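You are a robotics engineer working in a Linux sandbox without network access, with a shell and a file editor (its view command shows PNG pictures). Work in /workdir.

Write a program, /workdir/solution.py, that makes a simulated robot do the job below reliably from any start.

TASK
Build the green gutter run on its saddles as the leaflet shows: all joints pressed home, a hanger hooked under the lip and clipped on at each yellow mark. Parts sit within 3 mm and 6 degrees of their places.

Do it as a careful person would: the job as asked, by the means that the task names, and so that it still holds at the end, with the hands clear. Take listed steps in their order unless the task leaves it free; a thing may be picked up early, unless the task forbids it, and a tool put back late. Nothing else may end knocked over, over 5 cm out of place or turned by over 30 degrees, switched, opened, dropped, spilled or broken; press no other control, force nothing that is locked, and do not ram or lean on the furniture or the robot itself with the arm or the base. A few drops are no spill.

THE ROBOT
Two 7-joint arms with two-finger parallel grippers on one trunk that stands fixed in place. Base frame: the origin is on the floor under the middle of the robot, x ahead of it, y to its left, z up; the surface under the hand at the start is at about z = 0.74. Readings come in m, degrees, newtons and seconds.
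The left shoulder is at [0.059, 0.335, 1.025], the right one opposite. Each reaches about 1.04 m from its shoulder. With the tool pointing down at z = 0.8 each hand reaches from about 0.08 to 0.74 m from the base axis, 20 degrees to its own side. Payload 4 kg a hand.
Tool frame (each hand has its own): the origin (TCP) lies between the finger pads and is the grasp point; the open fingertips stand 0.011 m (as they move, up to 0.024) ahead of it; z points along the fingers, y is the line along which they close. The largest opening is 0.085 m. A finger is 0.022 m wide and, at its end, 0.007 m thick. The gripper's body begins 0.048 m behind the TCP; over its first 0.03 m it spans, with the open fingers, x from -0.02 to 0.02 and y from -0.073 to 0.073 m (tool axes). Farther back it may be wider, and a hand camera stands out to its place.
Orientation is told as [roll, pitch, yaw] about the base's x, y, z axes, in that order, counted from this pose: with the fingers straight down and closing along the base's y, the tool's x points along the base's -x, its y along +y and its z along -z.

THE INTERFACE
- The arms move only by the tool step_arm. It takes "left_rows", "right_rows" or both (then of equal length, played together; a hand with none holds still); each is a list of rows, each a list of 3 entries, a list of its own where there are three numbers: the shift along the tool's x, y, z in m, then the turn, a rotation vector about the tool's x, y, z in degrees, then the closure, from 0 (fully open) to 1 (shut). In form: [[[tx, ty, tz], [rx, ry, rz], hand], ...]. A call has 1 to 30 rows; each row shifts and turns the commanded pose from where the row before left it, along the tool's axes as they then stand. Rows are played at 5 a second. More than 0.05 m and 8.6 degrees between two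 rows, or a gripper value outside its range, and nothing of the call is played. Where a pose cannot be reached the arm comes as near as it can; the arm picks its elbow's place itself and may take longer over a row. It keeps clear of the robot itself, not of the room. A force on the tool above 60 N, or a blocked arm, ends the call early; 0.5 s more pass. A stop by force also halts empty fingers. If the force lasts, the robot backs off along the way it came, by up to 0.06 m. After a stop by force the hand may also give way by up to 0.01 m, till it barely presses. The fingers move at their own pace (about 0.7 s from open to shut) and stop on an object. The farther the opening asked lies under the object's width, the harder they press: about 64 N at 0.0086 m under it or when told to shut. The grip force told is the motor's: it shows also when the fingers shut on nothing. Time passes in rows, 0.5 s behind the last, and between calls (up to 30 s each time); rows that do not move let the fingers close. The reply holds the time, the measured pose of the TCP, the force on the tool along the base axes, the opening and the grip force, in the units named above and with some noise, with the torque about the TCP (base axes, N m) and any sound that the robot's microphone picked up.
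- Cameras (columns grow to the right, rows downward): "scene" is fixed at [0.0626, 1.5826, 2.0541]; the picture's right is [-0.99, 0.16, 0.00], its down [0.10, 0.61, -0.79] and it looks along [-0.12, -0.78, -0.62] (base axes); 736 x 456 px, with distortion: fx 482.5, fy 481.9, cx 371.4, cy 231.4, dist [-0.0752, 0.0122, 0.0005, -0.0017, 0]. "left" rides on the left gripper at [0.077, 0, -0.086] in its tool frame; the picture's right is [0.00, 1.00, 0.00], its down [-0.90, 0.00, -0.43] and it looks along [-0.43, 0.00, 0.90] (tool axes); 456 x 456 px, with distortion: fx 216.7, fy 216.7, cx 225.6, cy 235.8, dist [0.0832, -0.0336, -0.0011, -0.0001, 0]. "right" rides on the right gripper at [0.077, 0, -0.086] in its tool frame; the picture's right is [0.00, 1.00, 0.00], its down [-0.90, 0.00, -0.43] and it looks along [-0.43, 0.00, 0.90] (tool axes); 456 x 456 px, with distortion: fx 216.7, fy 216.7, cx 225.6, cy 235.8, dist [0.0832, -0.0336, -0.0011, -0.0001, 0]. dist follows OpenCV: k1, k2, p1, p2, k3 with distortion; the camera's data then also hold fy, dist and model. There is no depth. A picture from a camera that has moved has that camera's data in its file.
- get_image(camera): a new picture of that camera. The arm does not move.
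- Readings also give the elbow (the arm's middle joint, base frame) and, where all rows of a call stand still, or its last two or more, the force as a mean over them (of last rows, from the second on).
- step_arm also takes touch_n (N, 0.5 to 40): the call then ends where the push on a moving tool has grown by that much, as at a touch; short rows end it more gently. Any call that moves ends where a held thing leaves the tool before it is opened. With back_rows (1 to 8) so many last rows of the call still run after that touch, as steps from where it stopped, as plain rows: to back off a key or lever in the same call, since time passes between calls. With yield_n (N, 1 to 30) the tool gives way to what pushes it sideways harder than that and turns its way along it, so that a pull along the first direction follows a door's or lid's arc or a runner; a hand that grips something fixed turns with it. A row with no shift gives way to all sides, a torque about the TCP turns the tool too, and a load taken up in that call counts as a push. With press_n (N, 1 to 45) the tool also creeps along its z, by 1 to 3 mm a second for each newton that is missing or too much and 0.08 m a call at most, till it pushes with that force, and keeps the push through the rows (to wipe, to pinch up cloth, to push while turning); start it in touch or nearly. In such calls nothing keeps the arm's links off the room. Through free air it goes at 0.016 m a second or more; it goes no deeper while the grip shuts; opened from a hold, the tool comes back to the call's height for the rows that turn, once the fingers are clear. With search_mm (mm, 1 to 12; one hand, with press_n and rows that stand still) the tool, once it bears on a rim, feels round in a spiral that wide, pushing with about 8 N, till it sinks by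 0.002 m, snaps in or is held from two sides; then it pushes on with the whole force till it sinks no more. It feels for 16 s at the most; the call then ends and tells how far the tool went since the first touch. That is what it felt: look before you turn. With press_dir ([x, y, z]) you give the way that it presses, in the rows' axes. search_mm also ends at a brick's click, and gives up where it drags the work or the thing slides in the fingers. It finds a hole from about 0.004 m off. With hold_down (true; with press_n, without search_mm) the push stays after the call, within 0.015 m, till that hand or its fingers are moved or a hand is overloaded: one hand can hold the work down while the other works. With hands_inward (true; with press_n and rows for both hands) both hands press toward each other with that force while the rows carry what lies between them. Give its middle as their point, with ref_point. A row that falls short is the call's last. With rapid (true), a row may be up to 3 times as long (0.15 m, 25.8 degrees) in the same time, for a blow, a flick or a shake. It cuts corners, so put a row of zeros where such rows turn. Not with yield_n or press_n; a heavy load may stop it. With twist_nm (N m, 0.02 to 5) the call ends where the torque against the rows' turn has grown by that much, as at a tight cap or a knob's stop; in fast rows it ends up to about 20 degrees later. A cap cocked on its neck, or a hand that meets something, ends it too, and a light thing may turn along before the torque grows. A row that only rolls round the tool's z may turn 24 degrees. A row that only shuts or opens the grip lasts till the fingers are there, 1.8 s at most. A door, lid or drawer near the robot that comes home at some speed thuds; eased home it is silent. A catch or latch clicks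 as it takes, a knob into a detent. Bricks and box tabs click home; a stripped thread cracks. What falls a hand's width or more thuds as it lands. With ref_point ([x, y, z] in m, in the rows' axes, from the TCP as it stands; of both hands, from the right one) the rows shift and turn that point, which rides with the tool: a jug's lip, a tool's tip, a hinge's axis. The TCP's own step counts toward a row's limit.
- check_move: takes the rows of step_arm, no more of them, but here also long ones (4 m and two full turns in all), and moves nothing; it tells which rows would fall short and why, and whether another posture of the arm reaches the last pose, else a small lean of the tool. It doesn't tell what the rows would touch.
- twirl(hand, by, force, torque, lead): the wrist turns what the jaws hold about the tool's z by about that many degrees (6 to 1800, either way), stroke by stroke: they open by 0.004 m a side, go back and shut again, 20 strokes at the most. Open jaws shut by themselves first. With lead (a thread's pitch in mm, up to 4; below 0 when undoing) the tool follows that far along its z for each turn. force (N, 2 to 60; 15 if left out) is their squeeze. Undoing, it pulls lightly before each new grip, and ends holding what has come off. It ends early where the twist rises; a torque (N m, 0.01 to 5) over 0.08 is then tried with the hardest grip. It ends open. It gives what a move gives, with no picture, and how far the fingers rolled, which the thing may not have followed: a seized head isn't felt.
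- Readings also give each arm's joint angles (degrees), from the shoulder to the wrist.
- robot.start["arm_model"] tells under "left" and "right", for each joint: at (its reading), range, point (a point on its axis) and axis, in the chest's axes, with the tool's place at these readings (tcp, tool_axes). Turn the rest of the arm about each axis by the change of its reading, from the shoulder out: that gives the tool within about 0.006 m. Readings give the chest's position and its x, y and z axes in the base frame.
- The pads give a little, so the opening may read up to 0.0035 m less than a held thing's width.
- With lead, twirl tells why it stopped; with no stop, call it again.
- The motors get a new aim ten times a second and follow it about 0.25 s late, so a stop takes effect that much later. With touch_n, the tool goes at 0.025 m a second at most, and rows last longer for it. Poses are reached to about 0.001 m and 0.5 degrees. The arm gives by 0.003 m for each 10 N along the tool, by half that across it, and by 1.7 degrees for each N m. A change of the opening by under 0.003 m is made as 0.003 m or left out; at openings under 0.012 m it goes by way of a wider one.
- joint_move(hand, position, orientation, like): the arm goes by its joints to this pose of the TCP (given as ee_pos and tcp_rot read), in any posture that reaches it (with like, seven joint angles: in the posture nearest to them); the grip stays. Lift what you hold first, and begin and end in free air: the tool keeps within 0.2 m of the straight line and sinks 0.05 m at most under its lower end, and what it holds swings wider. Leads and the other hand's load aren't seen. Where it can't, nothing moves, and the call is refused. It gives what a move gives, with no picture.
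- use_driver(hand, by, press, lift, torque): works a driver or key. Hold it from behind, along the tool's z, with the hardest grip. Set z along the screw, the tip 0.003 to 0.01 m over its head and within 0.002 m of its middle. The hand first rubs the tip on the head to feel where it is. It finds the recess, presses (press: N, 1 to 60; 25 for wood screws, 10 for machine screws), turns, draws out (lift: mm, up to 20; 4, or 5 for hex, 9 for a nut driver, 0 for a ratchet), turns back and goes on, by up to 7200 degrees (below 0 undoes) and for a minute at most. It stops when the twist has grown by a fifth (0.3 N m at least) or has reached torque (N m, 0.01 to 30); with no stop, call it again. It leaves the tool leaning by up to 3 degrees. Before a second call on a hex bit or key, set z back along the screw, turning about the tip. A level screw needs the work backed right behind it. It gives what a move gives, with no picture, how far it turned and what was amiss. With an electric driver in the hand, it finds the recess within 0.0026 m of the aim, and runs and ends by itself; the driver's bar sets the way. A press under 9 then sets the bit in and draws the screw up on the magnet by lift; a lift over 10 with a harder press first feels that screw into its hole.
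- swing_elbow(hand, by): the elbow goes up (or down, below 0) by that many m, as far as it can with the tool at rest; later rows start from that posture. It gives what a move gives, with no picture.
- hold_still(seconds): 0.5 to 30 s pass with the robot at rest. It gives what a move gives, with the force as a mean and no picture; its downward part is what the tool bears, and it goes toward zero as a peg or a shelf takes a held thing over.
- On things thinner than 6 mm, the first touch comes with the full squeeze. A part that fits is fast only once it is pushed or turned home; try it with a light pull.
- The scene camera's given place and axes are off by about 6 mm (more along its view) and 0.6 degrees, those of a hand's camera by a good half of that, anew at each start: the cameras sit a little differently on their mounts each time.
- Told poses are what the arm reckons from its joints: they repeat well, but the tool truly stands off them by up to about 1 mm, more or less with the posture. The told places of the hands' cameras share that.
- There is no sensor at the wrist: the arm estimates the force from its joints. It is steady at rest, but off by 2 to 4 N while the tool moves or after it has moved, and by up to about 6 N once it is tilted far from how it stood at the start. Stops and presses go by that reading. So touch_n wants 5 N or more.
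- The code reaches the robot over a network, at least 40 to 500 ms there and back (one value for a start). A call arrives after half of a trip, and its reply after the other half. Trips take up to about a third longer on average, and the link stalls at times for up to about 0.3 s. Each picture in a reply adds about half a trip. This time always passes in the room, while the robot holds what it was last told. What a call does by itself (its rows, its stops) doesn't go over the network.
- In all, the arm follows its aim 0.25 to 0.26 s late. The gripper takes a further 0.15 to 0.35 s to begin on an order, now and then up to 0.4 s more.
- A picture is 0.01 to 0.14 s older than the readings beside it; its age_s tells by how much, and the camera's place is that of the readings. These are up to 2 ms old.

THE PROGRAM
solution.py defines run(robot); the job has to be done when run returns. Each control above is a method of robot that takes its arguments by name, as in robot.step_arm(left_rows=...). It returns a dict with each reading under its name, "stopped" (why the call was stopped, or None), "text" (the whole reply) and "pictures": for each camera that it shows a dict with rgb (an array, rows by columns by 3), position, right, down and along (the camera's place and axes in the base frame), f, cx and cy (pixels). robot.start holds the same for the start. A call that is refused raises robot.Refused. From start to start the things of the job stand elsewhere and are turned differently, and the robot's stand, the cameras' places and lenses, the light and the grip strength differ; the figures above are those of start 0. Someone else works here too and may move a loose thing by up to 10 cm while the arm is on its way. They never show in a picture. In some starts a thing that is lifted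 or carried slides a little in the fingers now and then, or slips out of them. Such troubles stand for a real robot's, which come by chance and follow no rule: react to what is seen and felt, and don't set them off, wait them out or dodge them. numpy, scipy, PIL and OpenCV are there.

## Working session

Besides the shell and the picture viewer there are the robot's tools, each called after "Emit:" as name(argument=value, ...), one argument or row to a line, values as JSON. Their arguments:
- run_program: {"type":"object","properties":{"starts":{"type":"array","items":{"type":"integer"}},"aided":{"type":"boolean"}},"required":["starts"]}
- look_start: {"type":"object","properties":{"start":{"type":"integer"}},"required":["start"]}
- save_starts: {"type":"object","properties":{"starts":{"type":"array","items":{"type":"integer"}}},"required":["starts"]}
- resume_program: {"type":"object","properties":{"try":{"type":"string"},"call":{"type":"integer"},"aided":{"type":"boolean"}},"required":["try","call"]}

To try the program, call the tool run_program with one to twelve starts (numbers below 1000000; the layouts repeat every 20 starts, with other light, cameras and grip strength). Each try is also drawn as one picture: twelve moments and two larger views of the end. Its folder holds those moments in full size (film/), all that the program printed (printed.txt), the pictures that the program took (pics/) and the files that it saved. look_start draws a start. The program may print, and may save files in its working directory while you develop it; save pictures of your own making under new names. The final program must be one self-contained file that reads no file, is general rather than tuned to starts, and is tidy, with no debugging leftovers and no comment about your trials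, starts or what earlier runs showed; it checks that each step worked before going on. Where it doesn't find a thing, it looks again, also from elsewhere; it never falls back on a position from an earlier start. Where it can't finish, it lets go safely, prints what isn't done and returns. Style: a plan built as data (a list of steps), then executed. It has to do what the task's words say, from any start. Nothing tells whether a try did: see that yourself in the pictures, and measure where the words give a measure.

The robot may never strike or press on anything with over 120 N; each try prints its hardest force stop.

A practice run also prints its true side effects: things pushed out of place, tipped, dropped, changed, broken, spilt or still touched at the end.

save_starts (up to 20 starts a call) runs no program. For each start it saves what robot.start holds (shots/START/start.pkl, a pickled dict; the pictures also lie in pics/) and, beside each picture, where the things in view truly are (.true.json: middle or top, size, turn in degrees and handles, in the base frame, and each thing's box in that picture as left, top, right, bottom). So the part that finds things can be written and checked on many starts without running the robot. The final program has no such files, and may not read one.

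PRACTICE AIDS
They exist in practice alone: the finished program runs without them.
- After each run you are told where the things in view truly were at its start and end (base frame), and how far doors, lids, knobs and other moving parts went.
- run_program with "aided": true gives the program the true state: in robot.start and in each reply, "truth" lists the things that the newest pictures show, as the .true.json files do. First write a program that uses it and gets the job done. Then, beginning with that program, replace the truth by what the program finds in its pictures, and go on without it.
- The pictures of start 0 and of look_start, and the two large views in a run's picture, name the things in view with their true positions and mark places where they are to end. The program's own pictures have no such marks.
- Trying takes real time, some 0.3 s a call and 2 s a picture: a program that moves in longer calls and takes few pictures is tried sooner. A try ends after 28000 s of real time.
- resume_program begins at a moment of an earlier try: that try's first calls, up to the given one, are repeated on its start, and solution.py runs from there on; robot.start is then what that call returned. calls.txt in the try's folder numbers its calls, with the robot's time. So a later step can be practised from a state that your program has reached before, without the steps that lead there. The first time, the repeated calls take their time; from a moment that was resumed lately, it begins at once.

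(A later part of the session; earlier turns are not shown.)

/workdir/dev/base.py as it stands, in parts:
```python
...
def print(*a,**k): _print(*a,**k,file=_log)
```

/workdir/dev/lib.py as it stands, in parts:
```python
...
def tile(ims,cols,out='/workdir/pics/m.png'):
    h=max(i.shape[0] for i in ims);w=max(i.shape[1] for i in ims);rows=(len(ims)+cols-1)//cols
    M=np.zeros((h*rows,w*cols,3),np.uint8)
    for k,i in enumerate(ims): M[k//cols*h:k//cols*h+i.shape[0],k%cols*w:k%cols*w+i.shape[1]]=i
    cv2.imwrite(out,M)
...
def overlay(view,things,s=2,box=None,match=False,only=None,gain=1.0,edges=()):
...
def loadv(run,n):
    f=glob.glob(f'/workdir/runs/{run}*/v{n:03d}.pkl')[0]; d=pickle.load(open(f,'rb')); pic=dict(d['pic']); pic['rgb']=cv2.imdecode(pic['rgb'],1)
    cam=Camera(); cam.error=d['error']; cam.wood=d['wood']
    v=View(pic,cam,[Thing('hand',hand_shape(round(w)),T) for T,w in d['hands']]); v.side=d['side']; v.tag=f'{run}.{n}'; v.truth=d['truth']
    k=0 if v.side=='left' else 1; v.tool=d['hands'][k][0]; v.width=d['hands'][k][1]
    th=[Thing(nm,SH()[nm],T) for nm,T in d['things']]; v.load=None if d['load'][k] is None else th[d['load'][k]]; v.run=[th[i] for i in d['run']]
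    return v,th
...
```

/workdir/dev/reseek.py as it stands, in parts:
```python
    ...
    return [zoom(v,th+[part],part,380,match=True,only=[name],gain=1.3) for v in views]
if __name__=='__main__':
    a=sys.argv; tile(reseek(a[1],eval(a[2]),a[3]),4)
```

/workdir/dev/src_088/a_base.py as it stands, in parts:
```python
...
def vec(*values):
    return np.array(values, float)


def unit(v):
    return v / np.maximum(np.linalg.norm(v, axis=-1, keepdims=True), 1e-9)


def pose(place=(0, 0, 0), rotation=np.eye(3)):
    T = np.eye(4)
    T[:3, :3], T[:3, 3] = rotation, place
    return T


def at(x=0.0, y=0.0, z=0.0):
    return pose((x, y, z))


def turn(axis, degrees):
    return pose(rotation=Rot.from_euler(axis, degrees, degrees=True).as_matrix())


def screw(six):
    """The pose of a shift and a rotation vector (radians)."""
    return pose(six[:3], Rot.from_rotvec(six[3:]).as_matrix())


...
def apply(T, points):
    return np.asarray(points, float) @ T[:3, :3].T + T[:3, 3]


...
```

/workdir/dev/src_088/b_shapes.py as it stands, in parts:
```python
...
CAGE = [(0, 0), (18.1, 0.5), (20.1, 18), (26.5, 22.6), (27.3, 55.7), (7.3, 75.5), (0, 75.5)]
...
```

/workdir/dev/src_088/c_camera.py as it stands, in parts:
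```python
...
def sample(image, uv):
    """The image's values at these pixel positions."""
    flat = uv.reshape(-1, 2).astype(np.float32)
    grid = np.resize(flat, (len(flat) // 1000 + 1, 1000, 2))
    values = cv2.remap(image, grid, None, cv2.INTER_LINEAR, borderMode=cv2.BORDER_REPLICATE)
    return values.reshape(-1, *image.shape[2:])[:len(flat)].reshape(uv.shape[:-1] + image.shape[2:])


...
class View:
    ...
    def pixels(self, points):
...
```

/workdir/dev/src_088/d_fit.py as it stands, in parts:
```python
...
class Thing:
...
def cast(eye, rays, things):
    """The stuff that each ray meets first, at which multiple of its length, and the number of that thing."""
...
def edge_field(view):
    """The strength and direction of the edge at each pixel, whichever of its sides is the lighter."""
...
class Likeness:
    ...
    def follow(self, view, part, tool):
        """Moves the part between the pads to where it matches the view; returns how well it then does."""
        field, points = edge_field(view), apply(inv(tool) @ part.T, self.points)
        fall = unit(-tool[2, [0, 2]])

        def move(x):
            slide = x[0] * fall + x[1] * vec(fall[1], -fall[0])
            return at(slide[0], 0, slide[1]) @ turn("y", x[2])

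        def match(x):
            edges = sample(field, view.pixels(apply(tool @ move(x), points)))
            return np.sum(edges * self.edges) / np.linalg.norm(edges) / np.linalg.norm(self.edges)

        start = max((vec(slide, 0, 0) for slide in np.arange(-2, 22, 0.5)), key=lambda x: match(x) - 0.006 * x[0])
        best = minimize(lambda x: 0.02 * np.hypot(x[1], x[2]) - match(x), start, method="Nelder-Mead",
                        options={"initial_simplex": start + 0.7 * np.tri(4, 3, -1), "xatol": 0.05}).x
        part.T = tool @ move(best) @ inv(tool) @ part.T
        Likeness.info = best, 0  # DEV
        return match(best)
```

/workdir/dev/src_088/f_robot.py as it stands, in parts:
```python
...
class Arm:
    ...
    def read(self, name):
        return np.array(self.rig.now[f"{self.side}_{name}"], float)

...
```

```bash
cd /workdir && for s in 340 341 343 344 345 347 348; do echo == $s; tail -n 14 runs/089_start$s/log.txt | cut -c1-200; ls runs/089_start$s/v*.pkl | tail -5 | tr '\n' ' '; echo; done
```

```text
== 340
--- seek ['strainer'] real 297
#41 [121] L[ 33.2  23.2 149. ][-34.4   0.2 180. ] F[-2 -3 -1] w85.1 d0.5  
#42 [126] L[ 28.2 -33.9 177.3][ -9.9   0.3 269.5] F[-1 -1  0] w85.1 d0.6  
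#43 look left
#44 [130] L[-90.2 -39.2 142.2][  0.1 -24.9 180.3] F[-1 -3 -2] w85.1 d0.4  
#45 look left
#46 [133] L[ 34.3 -38.9 178.6][ -0.4   9.7 179.8] F[1 1 0] w85.1 d1.2  
#47 look left
#48 [136] R[ -89.4 -551.7  249.6][ -0.    0.  180.3] F[-1  2  0] w85.1 d1.4  
#49 [140] L[ 28.1 -44.4 178.1][10.   0.1 90.1] F[ 0 -2 -1] w85.1 d0.5  
#50 look left
     fit 0.76 n1566  long gutter [ 0.9 -0.2 45.3] [-0. -0. -0.] moved[ 0.2  0.3 -0. ] err[ 0.9 -0.2  0.3] y-90.0 t0
     best 0.42 n174 [0.42] strainer [  28.5 -122.6    2.3] [-0.   0.  -3.5]  err[  1.5  -8.6 -27.7] y175.0 t94
     best 0.58 n366 [0.02, 0.52, 0.46, 0.58, 0.56, 0.54, 0.57, 0.55, 0.58, 0.57, 0.52] strainer [  28.7 -113.3   32. ] [ -92.8   24.9 -171.6] moved[ 0.2  9.3 29.8] err[1.7 0.7 2. ] y175.0 t94
runs/089_start340/v037.pkl runs/089_start340/v043.pkl runs/089_start340/v045.pkl runs/089_start340/v047.pkl runs/089_start340/v050.pkl 
== 341
--- seek ['strainer'] real 323
#41 [133] L[ 19.2  -7.1 157.8][-25.3  -4.5 180.7] F[ 0 -2 -2] w85.1 d0.3  
#42 [136] R[-140.9 -557.8  248.3][  0.1  -0.2 180.2] F[ 0  0 -1] w85.1 d1.2  
#43 [141] L[ 24.6 -49.4 175.4][-10.2   0.  270.3] F[-1 -2 -1] w85.1 d0.4  
#44 look left
#45 [146] L[-93.6 -54.3 139.7][ -0.2 -25.  179.6] F[ 0 -1 -2] w85.1 d0.3  
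#46 look left
#47 [149] L[ 29.3 -53.7 175.3][ -0.3   9.9 180.4] F[-2  0 -1] w85.1 d0.6  
#48 look left
#49 [154] L[ 24.5 -59.2 176.7][10.  -0.1 89.7] F[-1  0 -1] w85.1 d1.2  
#50 look left
     fit 0.59 n1628  long gutter [  0.8 -10.3  42.9] [0.  0.  0.1] moved[-0.1  0.3  0. ] err[ 0.8 -0.3 -2.1] y-90.0 t0
     best 0.33 n200 [0.33, 0.04, 0.13] strainer [ 31.5 -67.4  -0.1] [ -0.    0.  -67.4]  err[ 10.5  -0.4 -40.1] y93.0 t0
     best 0.81 n384 [0.81] strainer [ 21.6 -67.8  40.5] [ -0.   -0.  -15.3] moved[-9.9 -0.4 40.6] err[ 0.6 -0.8  0.5] y93.0 t0
runs/089_start341/v037.pkl runs/089_start341/v044.pkl runs/089_start341/v046.pkl runs/089_start341/v048.pkl runs/089_start341/v050.pkl 
== 343
#40 [125] L[-210.4  149.5   83.5][ 37.5 -33.3 228.4] F[ 2 -1 -1] w80.6 d0.6  
--- seek ['strainer'] real 318
#41 [126] L[-210.2  149.5   83.4][ 37.5 -33.3 228.4] F[ 2 -1 -1] w85.1 d0.5  
#42 [131] L[-154.9  215.8  177. ][-10.1   0.2 270.1] F[-1  0  0] w85.1 d0.8  
#43 look left
#44 [136] L[-282.6  211.3  170. ][  0.  -25.1 180.3] F[1 0 1] w85.1 d0.7  
#45 look left
#46 [139] L[-150.7  209.6  176.5][ -0.3  10.  179.8] F[-2  0  0] w85.1 d1.2  
#47 look left
#48 [143] L[-156.3  205.5  177.8][10.3 -0.1 89.7] F[-1  2  0] w85.1 d1.0  
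#49 look left
     fit 0.62 n483  long gutter [ 1.5  0.2 44.4] [ 0.  -0.   0.2] moved[ 0.  -0.2  0. ] err[ 1.5  0.2 -0.6] y-90.0 t0
     best 0.41 n384 [0.41] strainer [-194.4  154.6    1.4] [  0.   -0.  -82.7]  err[ 3.6 -0.4  0.4] y-157.0 t159
     best 0.62 n384 [0.02, 0.48, 0.49, 0.6, 0.51, 0.52, 0.55, 0.62, 0.49, 0.6, 0.49] strainer [-192.8  159.5   13.7] [-153.2   -1.9  137.2] moved[ 1.6  4.9 12.3] err[ 5.2  4.5 12.7] y-157.0 t159
runs/089_start343/v037.pkl runs/089_start343/v043.pkl runs/089_start343/v045.pkl runs/089_start343/v047.pkl runs/089_start343/v049.pkl 
== 344
#40 [117] L[ 10.4  -4.7 149.8][ 30.3  -8.2 178.1] F[-1  0  0] w80.3 d0.8  
--- seek ['strainer'] real 310
#41 [118] L[ 10.4  -4.6 149.8][ 30.3  -8.2 178.1] F[-1  0  0] w85.1 d0.9  
#42 [123] L[ 22.   56.2 177. ][ -9.9   0.1 270.1] F[-1 -1  0] w85.1 d1.0  
#43 look left
#44 [127] L[-97.   51.3 140. ][ -0.3 -25.  179.9] F[-1 -2  2] w85.1 d1.1  
#45 look left
#46 [130] L[ 26.2  86.8 174.4][-10.    9.8 180.3] F[-1 -2 -1] w85.1 d1.4  
#47 look left
#48 [135] L[ 21.2  45.9 176. ][10.   0.  89.7] F[ 1 -1  0] w85.1 d0.6  
#49 look left
     fit 0.74 n1684  long gutter [ 0.6 -0.7 43.8] [ 0.  0. -0.] moved[-0.3 -0.4  0. ] err[-0.4 -0.7 -1.2] y-90.0 t0
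     best 0.39 n259 [0.39, 0.15] strainer [21.7 49.8  0.8] [ -0.   -0.  -41.8]  err[  0.7 -12.2 -39.2] y151.0 t0
     best 0.85 n384 [0.69, 0.14, 0.16, 0.85] strainer [20.3 61.8 39.6] [  -0.1    0.1 -128.2] moved[-1.4 12.  38.8] err[-0.7 -0.2 -0.4] y151.0 t0
runs/089_start344/v037.pkl runs/089_start344/v043.pkl runs/089_start344/v045.pkl runs/089_start344/v047.pkl runs/089_start344/v049.pkl 
== 345
--- seek ['strainer'] real 302
#40 [120] L[-26.4   4.3 149.7][-25.8 -23.  185.4] F[-1 -2 -3] w85.3 d0.8  
#41 [125] L[ 11.9 -38.5 175.8][-10.2  -0.3 269.9] F[-1  0  0] w85.3 d1.3  
#42 look left
#43 [128] R[-191.8 -549.4  250.5][ -0.4  -0.1 180. ] F[ 2 -1 -3] w85.3 d2.1  
#44 [132] L[-107.7  -42.8  142.1][ -0.1 -24.7 179.9] F[ 0 -2  0] w85.3 d1.3  
#45 look left
#46 [135] L[ 16.5  -5.6 174.2][ -9.5  10.  180.2] F[-1  0  0] w85.3 d0.8  
#47 look left
#48 [140] L[ 11.5 -48.7 177. ][ 9.8  0.  90.1] F[-1  0  1] w85.3 d0.5  
#49 look left
     fit 0.82 n1487  long gutter [ 1.3  0.5 44.3] [0. 0. 0.] moved[-0.4  0.5 -0. ] err[ 1.3  0.5 -0.7] y-90.0 t0
     best 0.42 n186 [0.42, 0.22, 0.28, 0.33, 0.13] strainer [ 23.5 -57.    1.3] [ -0.   -0.  -72.3]  err[  4.5   6.  -38.7] y107.0 t0
     best 0.81 n384 [0.81] strainer [ 19.1 -62.4  39.7] [ 0.8  0.6 15.8] moved[-4.5 -5.4 38.4] err[ 0.1  0.6 -0.3] y107.0 t0
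runs/089_start345/v036.pkl runs/089_start345/v042.pkl runs/089_start345/v045.pkl runs/089_start345/v047.pkl runs/089_start345/v049.pkl 
== 347
#39 [114] L[-83.4 173.1  94.8][ 27.9  21.  127.4] F[-2  2  0] w80.3 d1.1  
--- seek ['strainer'] real 326
#40 [115] L[-82.5 173.   95. ][ 27.9  21.  127.4] F[-2  2  1] w85.0 d0.5  
#41 [121] L[-122.3  231.1  175.9][ -9.9   0.2 270.1] F[-2 -2  1] w85.0 d1.0  
#42 look left
#43 [126] L[-250.2  225.1  170. ][ -0.4 -25.2 179.9] F[-3 -2  3] w85.0 d0.9  
#44 look left
#45 [128] L[-116.8  225.8  176. ][  0.2  10.2 180.2] F[-2 -1  2] w85.0 d1.1  
#46 look left
#47 [133] L[-123.6  220.5  176.1][ 9.9 -0.1 89.9] F[-1  0  2] w85.0 d0.9  
#48 look left
     fit 0.59 n578  long gutter [ 0.7  0.  43.9] [0.  0.  0.1] moved[-0.1 -0.   0. ] err[-0.3  0.  -1.1] y-89.0 t0
     best 0.44 n384 [0.44] strainer [-108.1  201.8    0.9] [-0.   0.  70.5]  err[-0.1 -6.2  8.9] y37.0 t83
     best 0.58 n384 [0.51, 0.47, 0.46, 0.51, 0.53, 0.53, 0.57, 0.58, 0.49, 0.49, 0.5] strainer [-103.5  206.8   -7.3] [ 36.6  27.6 -10.9] moved[ 4.6  5.  -8.2] err[ 4.5 -1.2  0.7] y37.0 t83
runs/089_start347/v036.pkl runs/089_start347/v042.pkl runs/089_start347/v044.pkl runs/089_start347/v046.pkl runs/089_start347/v048.pkl 
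== 348
#40 [124] L[-104.5  317.6   95.4][-32.3  14.  247.2] F[1 1 0] w80.1 d0.4  
--- seek ['strainer'] real 332
#41 [125] L[-104.7  317.6   95.2][-32.3  14.  247.2] F[1 1 1] w84.7 d0.6  
#42 [128] L[-130.6  263.4  177.4][-10.5   0.1 270.1] F[1 1 1] w84.7 d1.0  
#43 look left
#44 [133] L[-252.7  256.9  155.8][  0.3 -25.  180.1] F[0 0 2] w84.7 d0.9  
#45 look left
#46 [136] L[-124.2  257.6  179.6][  0.1  10.  180. ] F[-2 -1  2] w84.7 d2.1  
#47 look left
#48 [142] L[-131.   252.3  176.2][ 9.8 -0.  89.8] F[0 0 2] w84.7 d1.7  
#49 look left
     fit 0.55 n515  long gutter [ 1.2  1.7 45.1] [-0.  -0.   0.2] moved[-0.3  0.7 -0. ] err[1.2 1.7 0.1] y-90.0 t0
     best 0.40 n384 [0.4] strainer [-110.7  269.3    2.1] [   0.    -0.  -149.7]  err[-1.7 -1.7 10.1] y147.0 t83
     best 0.59 n384 [0.57, 0.59, 0.5, 0.54, 0.55, 0.53, 0.59, 0.48, 0.59, 0.53, 0.46] strainer [-107.6  270.4   -7.4] [ 76.7 -57.3 169.5] moved[ 3.1  1.1 -9.6] err[ 1.4 -0.6  0.6] y147.0 t83
runs/089_start348/v037.pkl runs/089_start348/v043.pkl runs/089_start348/v045.pkl runs/089_start348/v047.pkl runs/089_start348/v049.pkl 
```

```bash
cd /workdir && cat > /tmp/v.py <<'E'
exec(open('/workdir/dev/lib.py').read())
SETS={'340':('089_start340',(43,45,47,50)),'343':('089_start343',(43,45,47,49)),'347':('089_start347',(42,44,46,48)),'348':('089_start348',(43,45,47,49)),'333':('088_start333',(271,273,275,277))}
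ims=[]
for k,(run,ns) in SETS.items():
    for n in ns:
        v,th=loadv(run,n); t=[u for u in v.truth if 'strainer' in u['name']]
        if not t: continue
        c=np.array(t[0]['centre'])*1000; uv=v.pixels(c).astype(int)
        b=(max(uv[0]-45,0),max(uv[1]-45,0),min(uv[0]+45,456),min(uv[1]+45,456))
        ims.append(overlay(v,[],3,b))
    print(k,t)
tile(ims,4)
E
python3 /tmp/v.py
```

```text
340 [{'name': 'wire leaf strainer', 'centre': [0.547, -0.014, 0.818], 'size': [0.056, 0.056, 0.075], 'yaw': 175.0, 'tilt': 94, 'foot_top_z': [0.781, 0.856]}]
343 [{'name': 'wire leaf strainer', 'centre': [0.422, 0.205, 0.789], 'size': [0.056, 0.056, 0.075], 'yaw': -157.0, 'tilt': 159, 'foot_top_z': [0.741, 0.836]}]
347 [{'name': 'wire leaf strainer', 'centre': [0.412, 0.458, 0.78], 'size': [0.056, 0.056, 0.075], 'yaw': 37.0, 'tilt': 83, 'foot_top_z': [0.746, 0.814]}]
348 [{'name': 'wire leaf strainer', 'centre': [0.511, 0.321, 0.78], 'size': [0.056, 0.056, 0.075], 'yaw': 147.0, 'tilt': 83, 'foot_top_z': [0.737, 0.823]}]
333 [{'name': 'wire leaf strainer', 'centre': [0.525, 0.16, 0.818], 'size': [0.056, 0.056, 0.075], 'yaw': 175.0, 'tilt': 94, 'foot_top_z': [0.785, 0.851]}]
```

View /workdir/pics/m.png

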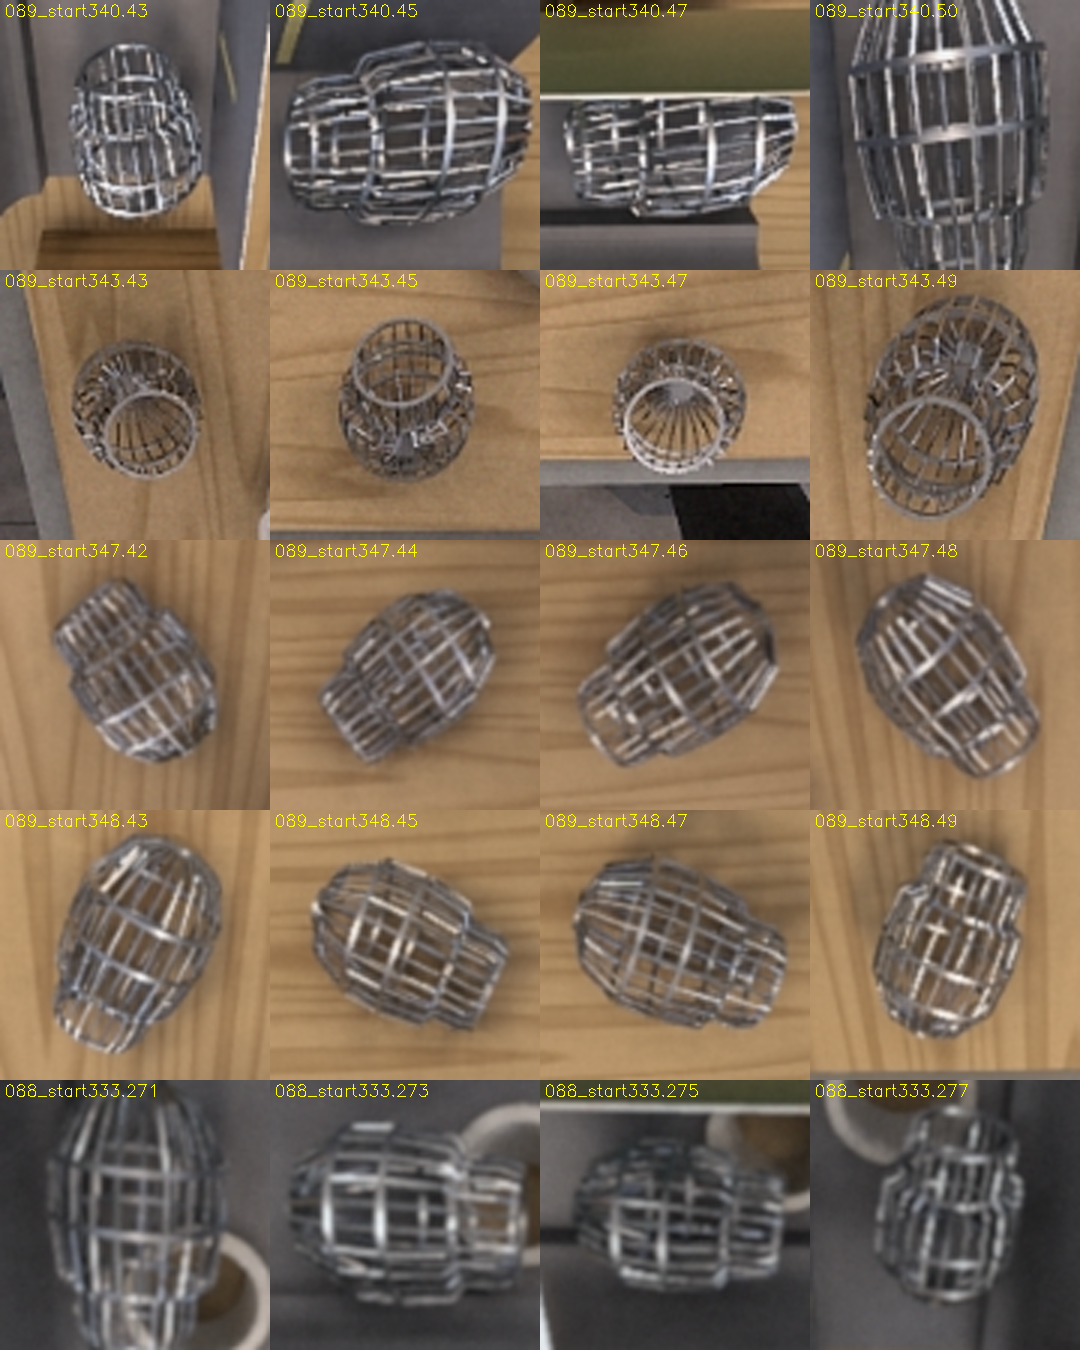

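```bash
cd /workdir && cat > /tmp/t2.py <<'E'
exec(open('/workdir/dev/lib.py').read())
np.set_printoptions(precision=2)
SETS={'340':('089_start340',(43,45,47,50)),'343':('089_start343',(43,45,47,49)),'347':('089_start347',(42,44,46,48)),'348':('089_start348',(43,45,47,49)),'333':('088_start333',(271,273,275,277)),
'341':('089_start341',(44,46,48,50)),'344':('089_start344',(43,45,47,49)),'345':('089_start345',(42,45,47,49)),'302':('078_start302',(286,288,290,292))}
RINGS=[(18,0.5),(20,19.5),(26.8,39),(26.3,56)]
def wires():
    P,D=[],[]
    for (r0,z0),(r1,z1) in zip(CAGE[1:-2],CAGE[2:-1]):
        n=max(1,round(np.hypot(r1-r0,z1-z0)/4))
        for s in (np.arange(n)+0.5)/n:
            for a in np.arange(26)*np.pi/13:
                r,z=r0+s*(r1-r0),z0+s*(z1-z0); P.append((r*np.cos(a),r*np.sin(a),z-37.7)); D.append(unit(vec((r1-r0)*np.cos(a),(r1-r0)*np.sin(a),z1-z0)))
    m=len(P)
    for r,z in RINGS:
        for a in np.arange(40)*np.pi/20: P.append((r*np.cos(a),r*np.sin(a),z-37.7)); D.append((-np.sin(a),np.cos(a),0))
    return np.array(P),np.array(D),m
P,Dn,M=wires()
def field(v):
    e=cv2.GaussianBlur(edge_field(v),(0,0),1.3)
    return np.dstack([e,v.mesh])
def comps(T,views,fields):
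    p=apply(T,P); d=Dn@T[:3,:3].T; out=[]
    for v,f in zip(views,fields):
        uv=v.pixels(p); t=v.pixels(p+d)-uv; z=(t[:,0]+1j*t[:,1]); w=np.abs(z); z=-z*z/(w+1e-6)
        e=sample(f,uv); a=(e[:,0]*z.real+e[:,1]*z.imag)
        k=np.linalg.norm(T[:3,3]-v.T[:3,3])/v.lens[0,0]
        out.append((a[:M].mean()*k,a[M:].mean()*k,np.minimum(e[:,2],0.1).mean()))
    return np.mean(out,0)
def test(key,W,show=4):
    run,ns=SETS[key]; vs=[loadv(run,n) for n in ns]; views=[v for v,_ in vs]
    t=[u for v in views for u in v.truth if 'strainer' in u['name']][0]; c=np.array(t['centre'])*1000
    fields=[field(v) for v in views]
    sc_=lambda T:comps(T,views,fields)@W
    Rs=Rot.random(200,random_state=0).as_matrix()
    Ts=[pose(c+(3,-4,3),R) for R in Rs]; sc=np.array([sc_(T) for T in Ts])
    seen=[];res=[]
    for k in np.argsort(-sc):
        if any(Ts[k][:3,2]@a>0.8 for a in seen): continue
        seen.append(Ts[k][:3,2])
        f=lambda x:Ts[k]@screw(np.r_[x[:3],x[3:]/30,0])
        r=minimize(lambda x:-sc_(f(x)),np.zeros(5),method='Nelder-Mead',options=dict(initial_simplex=4*np.tri(6,5,-1),xatol=0.3,fatol=1e-3))
        res.append((-r.fun,f(r.x)))
        if len(seen)>7: break
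    res.sort(key=lambda e:-e[0]); print(key,'tilt',t['tilt'],'yaw',t['yaw']); last=[]
    for s,T in res:
        if any(T[:3,2]@a>0.97 for a in last): continue
        last.append(T[:3,2])
        print('  %.3f'%s,(100*comps(T,views,fields)).round(1),(T[:3,3]-c).round(1),'tilt %.0f az %.0f'%(np.degrees(np.arccos(T[2,2])),np.degrees(np.arctan2(T[1,2],T[0,2]))))
        if len(last)>=show: break
if __name__=='__main__':
    for k in SETS: test(k,vec(1,1,1),3)
E
time python3 /tmp/t2.py
```

```text
340 tilt 94 yaw 175.0
  0.198 [8.9 1.9 9. ] [-0.8  0.5  2.8] tilt 92 az -82
  0.171 [4. 4. 9.] [-1.5 -4.4  4.1] tilt 130 az -83
  0.159 [6.8 0.5 8.6] [-2.1 -1.2  4.9] tilt 85 az 93
343 tilt 159 yaw -157.0
  0.181 [-1.5 10.6  9.1] [-0.2  0.9  1. ] tilt 158 az -142
  0.152 [1.1 6.  8.1] [ 2.8 -1.7  3.5] tilt 42 az 89
  0.150 [0.8 6.  8.1] [2.4 5.2 2.4] tilt 21 az -76
347 tilt 83 yaw 37.0
  0.152 [6.  0.8 8.4] [ 1.4 -1.1  1.8] tilt 77 az -53
  0.141 [3.5 2.4 8.2] [ 0.4 -1.5  6.9] tilt 120 az -46
  0.138 [2.5 2.4 8.8] [-0.1 -0.3 -6.8] tilt 136 az 116
348 tilt 83 yaw 147.0
  0.162 [6.3 1.5 8.4] [-0.9  0.5  1.7] tilt 81 az 66
  0.143 [3.8 2.2 8.3] [-1.2  1.9  6.3] tilt 121 az 59
  0.140 [3.  2.4 8.6] [-2.4 -2.7 -4.8] tilt 129 az -110
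333 tilt 94 yaw 175.0
  0.142 [2.3 3.9 8. ] [-1.8  3.3  0.9] tilt 135 az 82
  0.138 [5.2 0.5 8.1] [-1.1 -4.8  0.9] tilt 106 az 83
  0.129 [4.4 0.6 7.9] [-0.7 -1.5  1.4] tilt 73 az -91
341 tilt 0 yaw 93.0
  0.154 [-1.7  9.3  7.8] [ 0.  -0.7  3.7] tilt 3 az 89
  0.143 [0.2 7.2 6.9] [-0.1  0.2 13.2] tilt 151 az -19
  0.141 [0.5 6.9 6.7] [ 0.1  0.2 11.8] tilt 151 az -159
344 tilt 0 yaw 151.0
  0.197 [-1.4 11.5  9.6] [-1.  -0.4  1.1] tilt 2 az -170
  0.174 [0.9 7.9 8.6] [-0.7 -1.1 10.5] tilt 149 az 21
  0.169 [-0.2  8.5  8.7] [ 0.5 -1.1  9.7] tilt 153 az -126
345 tilt 0 yaw 107.0
  0.139 [-0.4  8.   6.3] [-0.8  1.1 13.7] tilt 151 az -130
  0.139 [0.  7.3 6.6] [-0.3  1.1 13.4] tilt 154 az 17
  0.135 [1.  5.8 6.7] [ 2.  -1.8  5.1] tilt 41 az 131
302 tilt 0 yaw -88.0
  0.135 [0.3 7.9 5.4] [-0.5 -0.1 15.9] tilt 154 az 63
  0.131 [-1.3  8.9  5.5] [-2.5  2.5  8.1] tilt 12 az -33
  0.130 [0.3 7.4 5.2] [ 0.7  0.7 14.2] tilt 152 az -155
real	0m15.333s
user	0m15.174s
sys	0m0.344s
```

```bash
cd /workdir && cat > /tmp/t3.py <<'E'
exec(open('/tmp/t2.py').read().split("def field")[0])
CL=SH()['strainer'].cloud-(0,0,37.7)
def prep(v,th,c):
    e=cv2.GaussianBlur(edge_field(v),(0,0),1.3)
    g=cv2.GaussianBlur(v.blue,(0,0),0.8)
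    H=[cv2.Sobel(g,-1,2,0)/4,cv2.Sobel(g,-1,1,1)/4,cv2.Sobel(g,-1,0,2)/4]
    uv=np.stack(np.meshgrid(np.arange(456.),np.arange(456.)),-1)
    known=[t for t in th if t.name!='strainer']
    rays=unit(v.rays(uv[::3,::3]))
    stuff,depth,_=cast(v.T[:3,3],100*rays,known+v.near)
    far=np.linalg.norm(c-v.T[:3,3])
    free=cv2.resize(np.float32(100*depth.reshape(152,152)>far-10),(456,456))
    mesh=(v.mesh/0.07-0.35).clip(0,1)
    return np.dstack([e,mesh,free]),np.dstack(H),(mesh-0.4)*free
def comps(T,views,fields):
    p=apply(T,P); d=Dn@T[:3,:3].T; out=[]
    for v,(f,H,sil) in zip(views,fields):
        uv=v.pixels(p); t=v.pixels(p+d)-uv; z=(t[:,0]+1j*t[:,1]); w=np.abs(z); z=-z*z/(w+1e-6)
        e=sample(f,uv); a=(e[:,0]*z.real+e[:,1]*z.imag)*e[:,3]
        k=np.linalg.norm(T[:3,3]-v.T[:3,3])/v.lens[0,0]
        h=sample(H,uv[M:]); n=unit(t[M:]); ridge=-(h[:,0]*n[:,1]**2-2*h[:,1]*n[:,0]*n[:,1]+h[:,2]*n[:,0]**2)*e[M:,3]
        q=v.pixels(apply(T,CL[::2])); mask=np.zeros((456,456),np.uint8)
        for sel in (CL[::2,2]<-17,CL[::2,2]>-17):
            cv2.fillConvexPoly(mask,cv2.convexHull(np.int32(q[sel]*16)),1,cv2.LINE_8,4)
        out.append((a[:M].mean()*k,a[M:].mean()*k,ridge.mean(),cv2.mean(sil,mask)[0]*cv2.countNonZero(mask)*k*k/3000))
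    return np.mean(out,0)
def test(key,W,show=4):
    run,ns=SETS[key]; vs=[loadv(run,n) for n in ns]; views=[v for v,_ in vs]
    t=[u for v in views for u in v.truth if 'strainer' in u['name']][0]; c=np.array(t['centre'])*1000
    fields=[prep(v,vs[-1][1],c) for v in views]
    sc_=lambda T:comps(T,views,fields)@W
    Rs=Rot.random(200,random_state=0).as_matrix()
    Ts=[pose(c+(3,-4,3),R) for R in Rs]; sc=np.array([sc_(T) for T in Ts])
    seen=[];res=[]
    for k in np.argsort(-sc):
        if any(Ts[k][:3,2]@a>0.8 for a in seen): continue
        seen.append(Ts[k][:3,2])
        f=lambda x:Ts[k]@screw(np.r_[x[:3],x[3:]/30,0])
        r=minimize(lambda x:-sc_(f(x)),np.zeros(5),method='Nelder-Mead',options=dict(initial_simplex=4*np.tri(6,5,-1),xatol=0.3,fatol=1e-3))
        res.append((-r.fun,f(r.x)))
        if len(seen)>7: break
    res.sort(key=lambda e:-e[0]); print(key,'tilt',t['tilt'],'yaw',t['yaw']); last=[]
    for s,T in res:
        if any(T[:3,2]@a>0.97 for a in last): continue
        last.append(T[:3,2])
        print('  %.3f'%s,(100*comps(T,views,fields)).round(1),(T[:3,3]-c).round(1),'tilt %.0f az %.0f'%(np.degrees(np.arccos(T[2,2])),np.degrees(np.arctan2(T[1,2],T[0,2]))))
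        if len(last)>=show: break
if __name__=='__main__':
    for k in SETS: test(k,vec(1,0.5,3,0.5),3)
E
time python3 /tmp/t3.py
```

```text
340 tilt 94 yaw 175.0
  0.609 [ 7.8  1.8  3.5 83.6] [-1.  -0.2  1.1] tilt 93 az -80
  0.515 [ 5.9 -0.1  1.7 81.2] [ 0.8 -2.3 -1.5] tilt 83 az 96
  0.508 [ 4.5  0.3  1.4 84. ] [ 0.9  1.5 -3.6] tilt 132 az 91
343 tilt 159 yaw -157.0
  0.348 [-1.4  5.7  1.6 56.6] [-0.2  0.7 -2.3] tilt 169 az -180
  0.343 [ 1.5  4.6  1.2 54.2] [-3.5  0.6 -3.6] tilt 49 az -9
  0.332 [-0.3  4.3  1.4 54.1] [ 1.   0.9 -3.3] tilt 137 az -162
347 tilt 83 yaw 37.0
  0.457 [ 5.9  0.2  2.1 67. ] [ 2.6 -3.   0.8] tilt 74 az -55
  0.408 [ 3.6  1.4  1.2 66. ] [ 3.  -2.7 -5.4] tilt 44 az -56
  0.393 [ 4.6 -1.5  0.8 66.3] [ 3.1 -3.1  0.3] tilt 108 az -60
348 tilt 83 yaw 147.0
  0.513 [ 6.   1.4  3.3 69.1] [-0.2  0.2 -0.1] tilt 84 az 68
  0.410 [ 4.1 -1.5  1.4 67. ] [-0.1 -2.3 -0.3] tilt 86 az -115
  0.398 [ 3.3  1.5  1.6 62.2] [1.8 1.9 1.3] tilt 49 az 84
333 tilt 94 yaw 175.0
  0.378 [ 4.9  0.6  1.9 54.2] [ 2.2 -1.2  1.5] tilt 94 az 90
  0.365 [ 4.7  0.1  1.4 55.2] [ -0.7 -10.9  -3.7] tilt 104 az -89
  0.350 [ 3.2  0.2  1.2 56.5] [-1.   0.9 -2.5] tilt 124 az 97
341 tilt 0 yaw 93.0
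  0.204 [-0.   5.6  2.1 22.5] [ 3.3 -1.5  6.2] tilt 27 az 114
  0.175 [ 1.5  3.7  1.1 21.6] [4. 1. 8.] tilt 45 az -141
  0.166 [ 3.2  1.   0.9 20.1] [ 3.4 -1.6  5.5] tilt 66 az 149
344 tilt 0 yaw 151.0
  0.397 [ 0.4  6.9  3.2 52.1] [ 2.8 -3.   1.9] tilt 35 az 142
  0.356 [ 0.2  5.6  2.4 50.6] [ 1.2 -3.   3.8] tilt 142 az -51
  0.352 [ 2.7  1.2  2.8 46.9] [ 0.8 -4.2  2.2] tilt 81 az 102
345 tilt 0 yaw 107.0
  0.188 [-0.   5.5  2.1 19.5] [ 2.5 -2.7  2. ] tilt 33 az 117
  0.165 [-0.3  6.5  1.6 17.9] [-1.2  1.3  6.3] tilt 159 az 12
  0.149 [ 0.6  4.4  0.7 19.7] [3.6 0.4 6.1] tilt 38 az -157
302 tilt 0 yaw -88.0
  0.075 [-1.4  8.5  1.9 -1.9] [-2.2  2.2  4.3] tilt 12 az -42
  0.061 [ 0.6  6.2  1.3 -3. ] [ 2.9 -1.   8.1] tilt 28 az 130
  0.041 [ 1.   5.6  0.9 -4.9] [-0.8 -4.1  6.3] tilt 36 az 69
real	0m40.393s
user	0m45.224s
sys	0m0.272s
```

```bash
cd /workdir && cat > /tmp/t4.py <<'E'
exec(open('/tmp/t3.py').read().split("def test")[0])
TRUE={'340':(94,-81),'343':(159,-142),'347':(83,-54),'348':(83,67),'333':(94,88),'341':(0,0),'344':(0,0),'345':(0,0),'302':(0,0)}
def axisR(t,a): return (turn('z',a)@turn('y',t))[:3,:3]
def test(key,W,show=4):
    run,ns=SETS[key]; vs=[loadv(run,n) for n in ns]; views=[v for v,_ in vs]
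    t=[u for v in views for u in v.truth if 'strainer' in u['name']][0]; c=np.array(t['centre'])*1000
    fields=[prep(v,vs[-1][1],c) for v in views]
    sc_=lambda T:comps(T,views,fields)@W
    T0=pose(c,axisR(*TRUE[key]))
    Ts=[T0]+[pose(c+(3,-4,3),axisR(t,a)) for t,n in ((0,1),(90,8),(45,4),(135,4),(170,1)) for a in np.arange(n)*360/n+10]
    res=[]
    for k,T in enumerate(Ts):
        f=lambda x:T@screw(np.r_[x[:3],x[3:]/30,0])
        r=minimize(lambda x:-sc_(f(x)),np.zeros(5),method='Nelder-Mead',options=dict(initial_simplex=(4 if k else 1)*np.tri(6,5,-1),xatol=0.3,fatol=1e-3))
        res.append((-r.fun,f(r.x),k))
    res.sort(key=lambda e:-e[0]); print(key,'tilt',t['tilt'],'yaw',t['yaw']); last=[]
    for s,T,k in res:
        if k and (any(T[:3,2]@a>0.97 for a in last) or len(last)>=show): continue
        if k: last.append(T[:3,2])
        print(' ','*' if k==0 else ' ','%.3f'%s,(100*comps(T,views,fields)).round(1),(T[:3,3]-c).round(1),'tilt %.0f az %.0f'%(np.degrees(np.arccos(T[2,2])),np.degrees(np.arctan2(T[1,2],T[0,2]))))
if __name__=='__main__':
    for k in SETS: test(k,vec(1,1,3,0.1),3)
E
time python3 /tmp/t4.py
```

```text
340 tilt 94 yaw 175.0
    0.292 [ 8.   2.3  3.5 84.3] [0.6 0.4 1.7] tilt 93 az -82
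  * 0.284 [ 7.9  1.9  3.4 84. ] [-0.5  0.   1.2] tilt 93 az -80
    0.199 [ 2.9  4.   1.8 75.7] [-0.3 -5.4  2.6] tilt 134 az -77
    0.182 [ 4.3  1.   1.8 75.5] [-0.  -2.   2.9] tilt 133 az 102
343 tilt 159 yaw -157.0
  * 0.282 [-1.6 10.6  4.5 57.7] [0.1 0.5 0.6] tilt 159 az -140
    0.189 [-0.9  7.8  2.5 44. ] [-7.6  5.5  3.3] tilt 151 az -168
    0.152 [ 0.5  5.3  1.4 51.9] [ 2.8 -1.9  1.5] tilt 40 az 9
    0.147 [ 1.2  5.5  0.9 51.3] [ 2.4 -3.2  0.5] tilt 42 az 97
347 tilt 83 yaw 37.0
  * 0.205 [ 5.7  0.7  2.4 68.4] [0.8 0.4 1.1] tilt 83 az -55
    0.171 [ 3.5  2.3  1.7 61.7] [ 1.2 -1.   7. ] tilt 119 az -45
    0.151 [ 4.7 -0.   1.5 60.3] [-2.9  4.7  3.1] tilt 96 az -53
    0.138 [ 2.8  1.8  0.9 66.1] [-0.8  1.6 -2.1] tilt 135 az 117
348 tilt 83 yaw 147.0
  * 0.250 [ 5.6  1.1  3.9 65.4] [ 2.6 -0.9  0.4] tilt 83 az 68
    0.245 [ 6.   1.4  3.4 68.9] [-0.9  0.5  0.4] tilt 83 az 69
    0.156 [ 3.1  1.6  1.6 61.5] [2.  1.7 2.1] tilt 48 az 84
    0.139 [ 2.4  1.1  1.5 58.7] [ 5.  -7.  -6.5] tilt 124 az -94
333 tilt 94 yaw 175.0
    0.209 [ 5.5  0.6  3.  56.7] [ 1.3 -0.7 -0.4] tilt 94 az 85
  * 0.205 [ 5.5  0.4  2.9 57.9] [-0.2 -0.5 -0.2] tilt 93 az 86
    0.166 [ 1.8  3.   2.1 53.7] [-0.3  1.7  0.1] tilt 136 az 82
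    0.142 [ 5.1 -1.4  1.7 54.5] [-2.5  2.1 -4.5] tilt 88 az 67
341 tilt 0 yaw 93.0
    0.284 [-1.6  8.6  6.3 25.8] [ 0.6 -0.8  0.8] tilt 0 az 149
  * 0.283 [-1.6  8.5  6.3 25.7] [ 0.6 -0.8  0.6] tilt 0 az -80
    0.136 [ 0.6  4.7  2.  22. ] [4.4 2.7 3.2] tilt 38 az -140
    0.123 [ 0.   5.6  1.5 23.3] [-0.7 -1.7  3.2] tilt 26 az 35
344 tilt 0 yaw 151.0
    0.497 [-1.2 11.  11.5 53.8] [-0.8 -0.2 -0.5] tilt 0 az -50
  * 0.496 [-1.3 11.  11.5 54. ] [-0.8 -0.2 -0.4] tilt 0 az -29
    0.191 [ 0.   6.5  2.6 47.4] [-1.2 -1.9  8.3] tilt 145 az -83
    0.179 [-2.   5.8  3.1 48.4] [ 1.2 -4.6  3.3] tilt 165 az 29
345 tilt 0 yaw 107.0
    0.269 [-1.2  8.1  5.9 23.2] [ 0.2  0.4 -0.1] tilt 0 az -152
  * 0.268 [-1.2  8.1  5.9 23.1] [ 0.1  0.4 -0. ] tilt 0 az -117
    0.136 [-0.1  5.   2.3 17.7] [ 3.  -4.2 -0.8] tilt 33 az 120
    0.125 [-0.4  6.7  1.5 17.4] [-1.4  0.7  7.1] tilt 158 az 10
302 tilt 0 yaw -88.0
  * 0.169 [-1.9  8.8  3.4 -1.8] [0.1 0.1 0.9] tilt 0 az -79
    0.133 [-1.1  8.   2.2 -3.1] [ 0.8 -0.8 15.7] tilt 8 az -46
    0.101 [ 0.9  5.9  1.3 -7.6] [-0.7  0.5 15.7] tilt 143 az -162
    0.093 [ 1.4  5.3  1.1 -5.7] [ 3.  -4.1  4.6] tilt 37 az 128
real	1m11.105s
user	1m15.813s
sys	0m0.406s
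```

```bash
cd /workdir && cat > /tmp/cage.py <<'E'
def fit_cage(cage, views, others, seeds=80):
    """Turns and shifts a wire cage, whose middle is roughly known, till its wires run along the lines in the views.

    Returns how well they then do."""
    rng, middle, shape = np.random.default_rng(0), cage.middle, cage.shape
    ends = np.float32([shape.wires[:, 0], shape.wires[:, 1]] - shape.middle)
    is_ring = np.abs(ends[0, :, 2] - ends[1, :, 2]) < 0.01
    fields = []
    for view in views:
        eye, (rows, columns) = view.T[:3, 3], view.rgb.shape[:2]
        rays = unit(view.rays(np.stack(np.meshgrid(np.arange(1, columns, 3), np.arange(1, rows, 3)), -1)))
        far = np.linalg.norm(middle - eye)
        clear = cast(eye, far * rays, [*others, *view.near])[1].reshape((rows + 1) // 3, -1) > 0.93
        xx, xy, yy = (cv2.Sobel(cv2.GaussianBlur(view.blue, (0, 0), 0.8), -1, 2 - k, k) / 4 for k in range(3))
        grain = -cv2.GaussianBlur(edge_field(view), (0, 0), 1.3)
        weight = cv2.resize(np.float32(clear), (columns, rows))[..., None] * far / view.lens[0, 0]
        fields.append(np.float32(np.dstack([grain, grain + 3 * np.dstack([xx - yy, 2 * xy])]) * weight))

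    def scores(turns, places):
        points, total = np.einsum("nij,kmj->knmi", turns.as_matrix(), ends) + places[:, None], 0
        for view, field in zip(views, fields):
            a, b = view.pixels(points)
            way, lines = (b - a) @ (1, 1j), sample(field, a)
            along = (np.where(is_ring[:, None], lines[..., 2:], lines[..., :2]) @ (1, -1j) * way ** 2).real / (np.abs(way) + 1e-6)
            total += along[:, is_ring].mean(axis=1) + along[:, ~is_ring].mean(axis=1)
        return total / len(views)

    turns = Rot.from_quat(rng.normal(size=(seeds, 4)))
    places, parent = np.tile(middle, (seeds, 1)), np.repeat(np.arange(seeds), 16)
    for size in (6, 5, 4, 3, 2, 2, 1.5, 1, 0.7, 0.5):
        tries = rng.normal(size=(len(parent), 6)) * size * (1, 1, 1, 0.04, 0.04, 0.04)
        tries[::16] = 0
        turns, places = Rot.from_rotvec(tries[:, 3:]) * turns[parent], places[parent] + tries[:, :3]
        score = scores(turns, places).reshape(seeds, 16)
        best = score.argmax(axis=1) + 16 * np.arange(seeds)
        turns, places, score = turns[best], places[best], score.max(axis=1)
    k = score.argmax()
    cage.T = pose(places[k], turns[k].as_matrix()) @ at(*-shape.middle)
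    fit_cage.all=(score,turns,places)
    return score[k]
E
cat > /tmp/t5.py <<'E'
exec(open('/tmp/t4.py').read().split("def test")[0])
exec(open('/tmp/cage.py').read())
S=SH()['strainer']
P,Dn,M=wires()
keep=np.r_[np.arange(0,M,2),np.arange(M,len(P))]
S.wires=np.stack([P+(0,0,37.7),P+(0,0,37.7)+Dn],1)[keep]; print(len(keep))
for key,(run,ns) in SETS.items():
    vs=[loadv(run,n) for n in ns]; views=[v for v,_ in vs]
    t=[u for v in views for u in v.truth if 'strainer' in u['name']][0]; c=np.array(t['centre'])*1000
    th=Thing('s',S,pose(c+(3,-4,5)-S.middle)); t0=time.time()
    s=fit_cage(th,views,[x for x in vs[-1][1] if x.name!='strainer']); T=th.T
    sc,tu,pl=fit_cage.all; ax=tu.as_matrix()[:,:,2]; good=ax@axisR(*TRUE[key])[:,2]>0.97
    print(key,TRUE[key],'%.3f'%s,(th.middle-c).round(1),'tilt %.0f az %.0f'%(np.degrees(np.arccos(T[2,2])),np.degrees(np.arctan2(T[1,2],T[0,2]))),'good',np.sort(sc[good])[::-1][:5].round(3),'bad %.3f'%sc[~good].max(),'%.1fs'%(time.time()-t0))
E
time python3 /tmp/t5.py
```

```text
Traceback (most recent call last):
  File "/tmp/t5.py", line 1, in <module>
    exec(open('/tmp/t4.py').read().split("def test")[0])
    ~~~~^^^^^^^^^^^^^^^^^^^^^^^^^^^^^^^^^^^^^^^^^^^^^^^^
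  File "<string>", line 1
    exec(open('/tmp/t3.py').read().split("
                                         ^
SyntaxError: unterminated string literal (detected at line 1)

real	0m0.041s
user	0m0.028s
sys	0m0.012s
```

```bash
cd /workdir && python3 - <<'E'
s=open('/tmp/t5.py').read().split('\n',1)[1]
head=open('/tmp/t2.py').read().split("def field")[0]+"""TRUE={'340':(94,-81),'343':(159,-142),'347':(83,-54),'348':(83,67),'333':(94,88),'341':(0,0),'344':(0,0),'345':(0,0),'302':(0,0)}
def axisR(t,a): return (turn('z',a)@turn('y',t))[:3,:3]
"""
open('/tmp/t5.py','w').write(head+s)
E
time python3 /tmp/t5.py
```

```text
433
340 (94, -81) 0.202 [-0.6 -0.2  0.7] tilt 94 az -84 good [0.2  0.18] bad 0.137 8.5s
343 (159, -142) 0.194 [-1.   1.8 -0.1] tilt 160 az -148 good [0.19 0.11] bad 0.129 8.0s
347 (83, -54) 0.134 [0.9 0.7 1.7] tilt 83 az -53 good [0.13 0.12 0.11 0.09 0.07] bad 0.099 8.3s
348 (83, 67) 0.181 [-0.8  0.7  0.3] tilt 82 az 67 good [0.18 0.18 0.17 0.17 0.16] bad 0.100 8.7s
333 (94, 88) 0.134 [ 0.  -0.7  1.2] tilt 94 az 87 good [0.13 0.13 0.13 0.09 0.09] bad 0.102 8.2s
341 (0, 0) 0.243 [ 0.5 -0.9  1.1] tilt 1 az 2 good [0.24 0.24 0.23 0.16] bad 0.128 8.2s
344 (0, 0) 0.380 [-0.8 -0.7  0.2] tilt 1 az -11 good [0.38 0.36 0.28 0.23 0.21] bad 0.179 7.7s
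345 (0, 0) 0.242 [0.1 0.4 0.1] tilt 1 az -104 good [0.24 0.23 0.21 0.2  0.15] bad 0.122 7.6s
302 (0, 0) 0.169 [0.3 0.3 1.8] tilt 1 az 172 good [0.17 0.17 0.16 0.15 0.15] bad 0.128 7.9s
real	1m14.546s
user	1m16.673s
sys	0m4.529s
```

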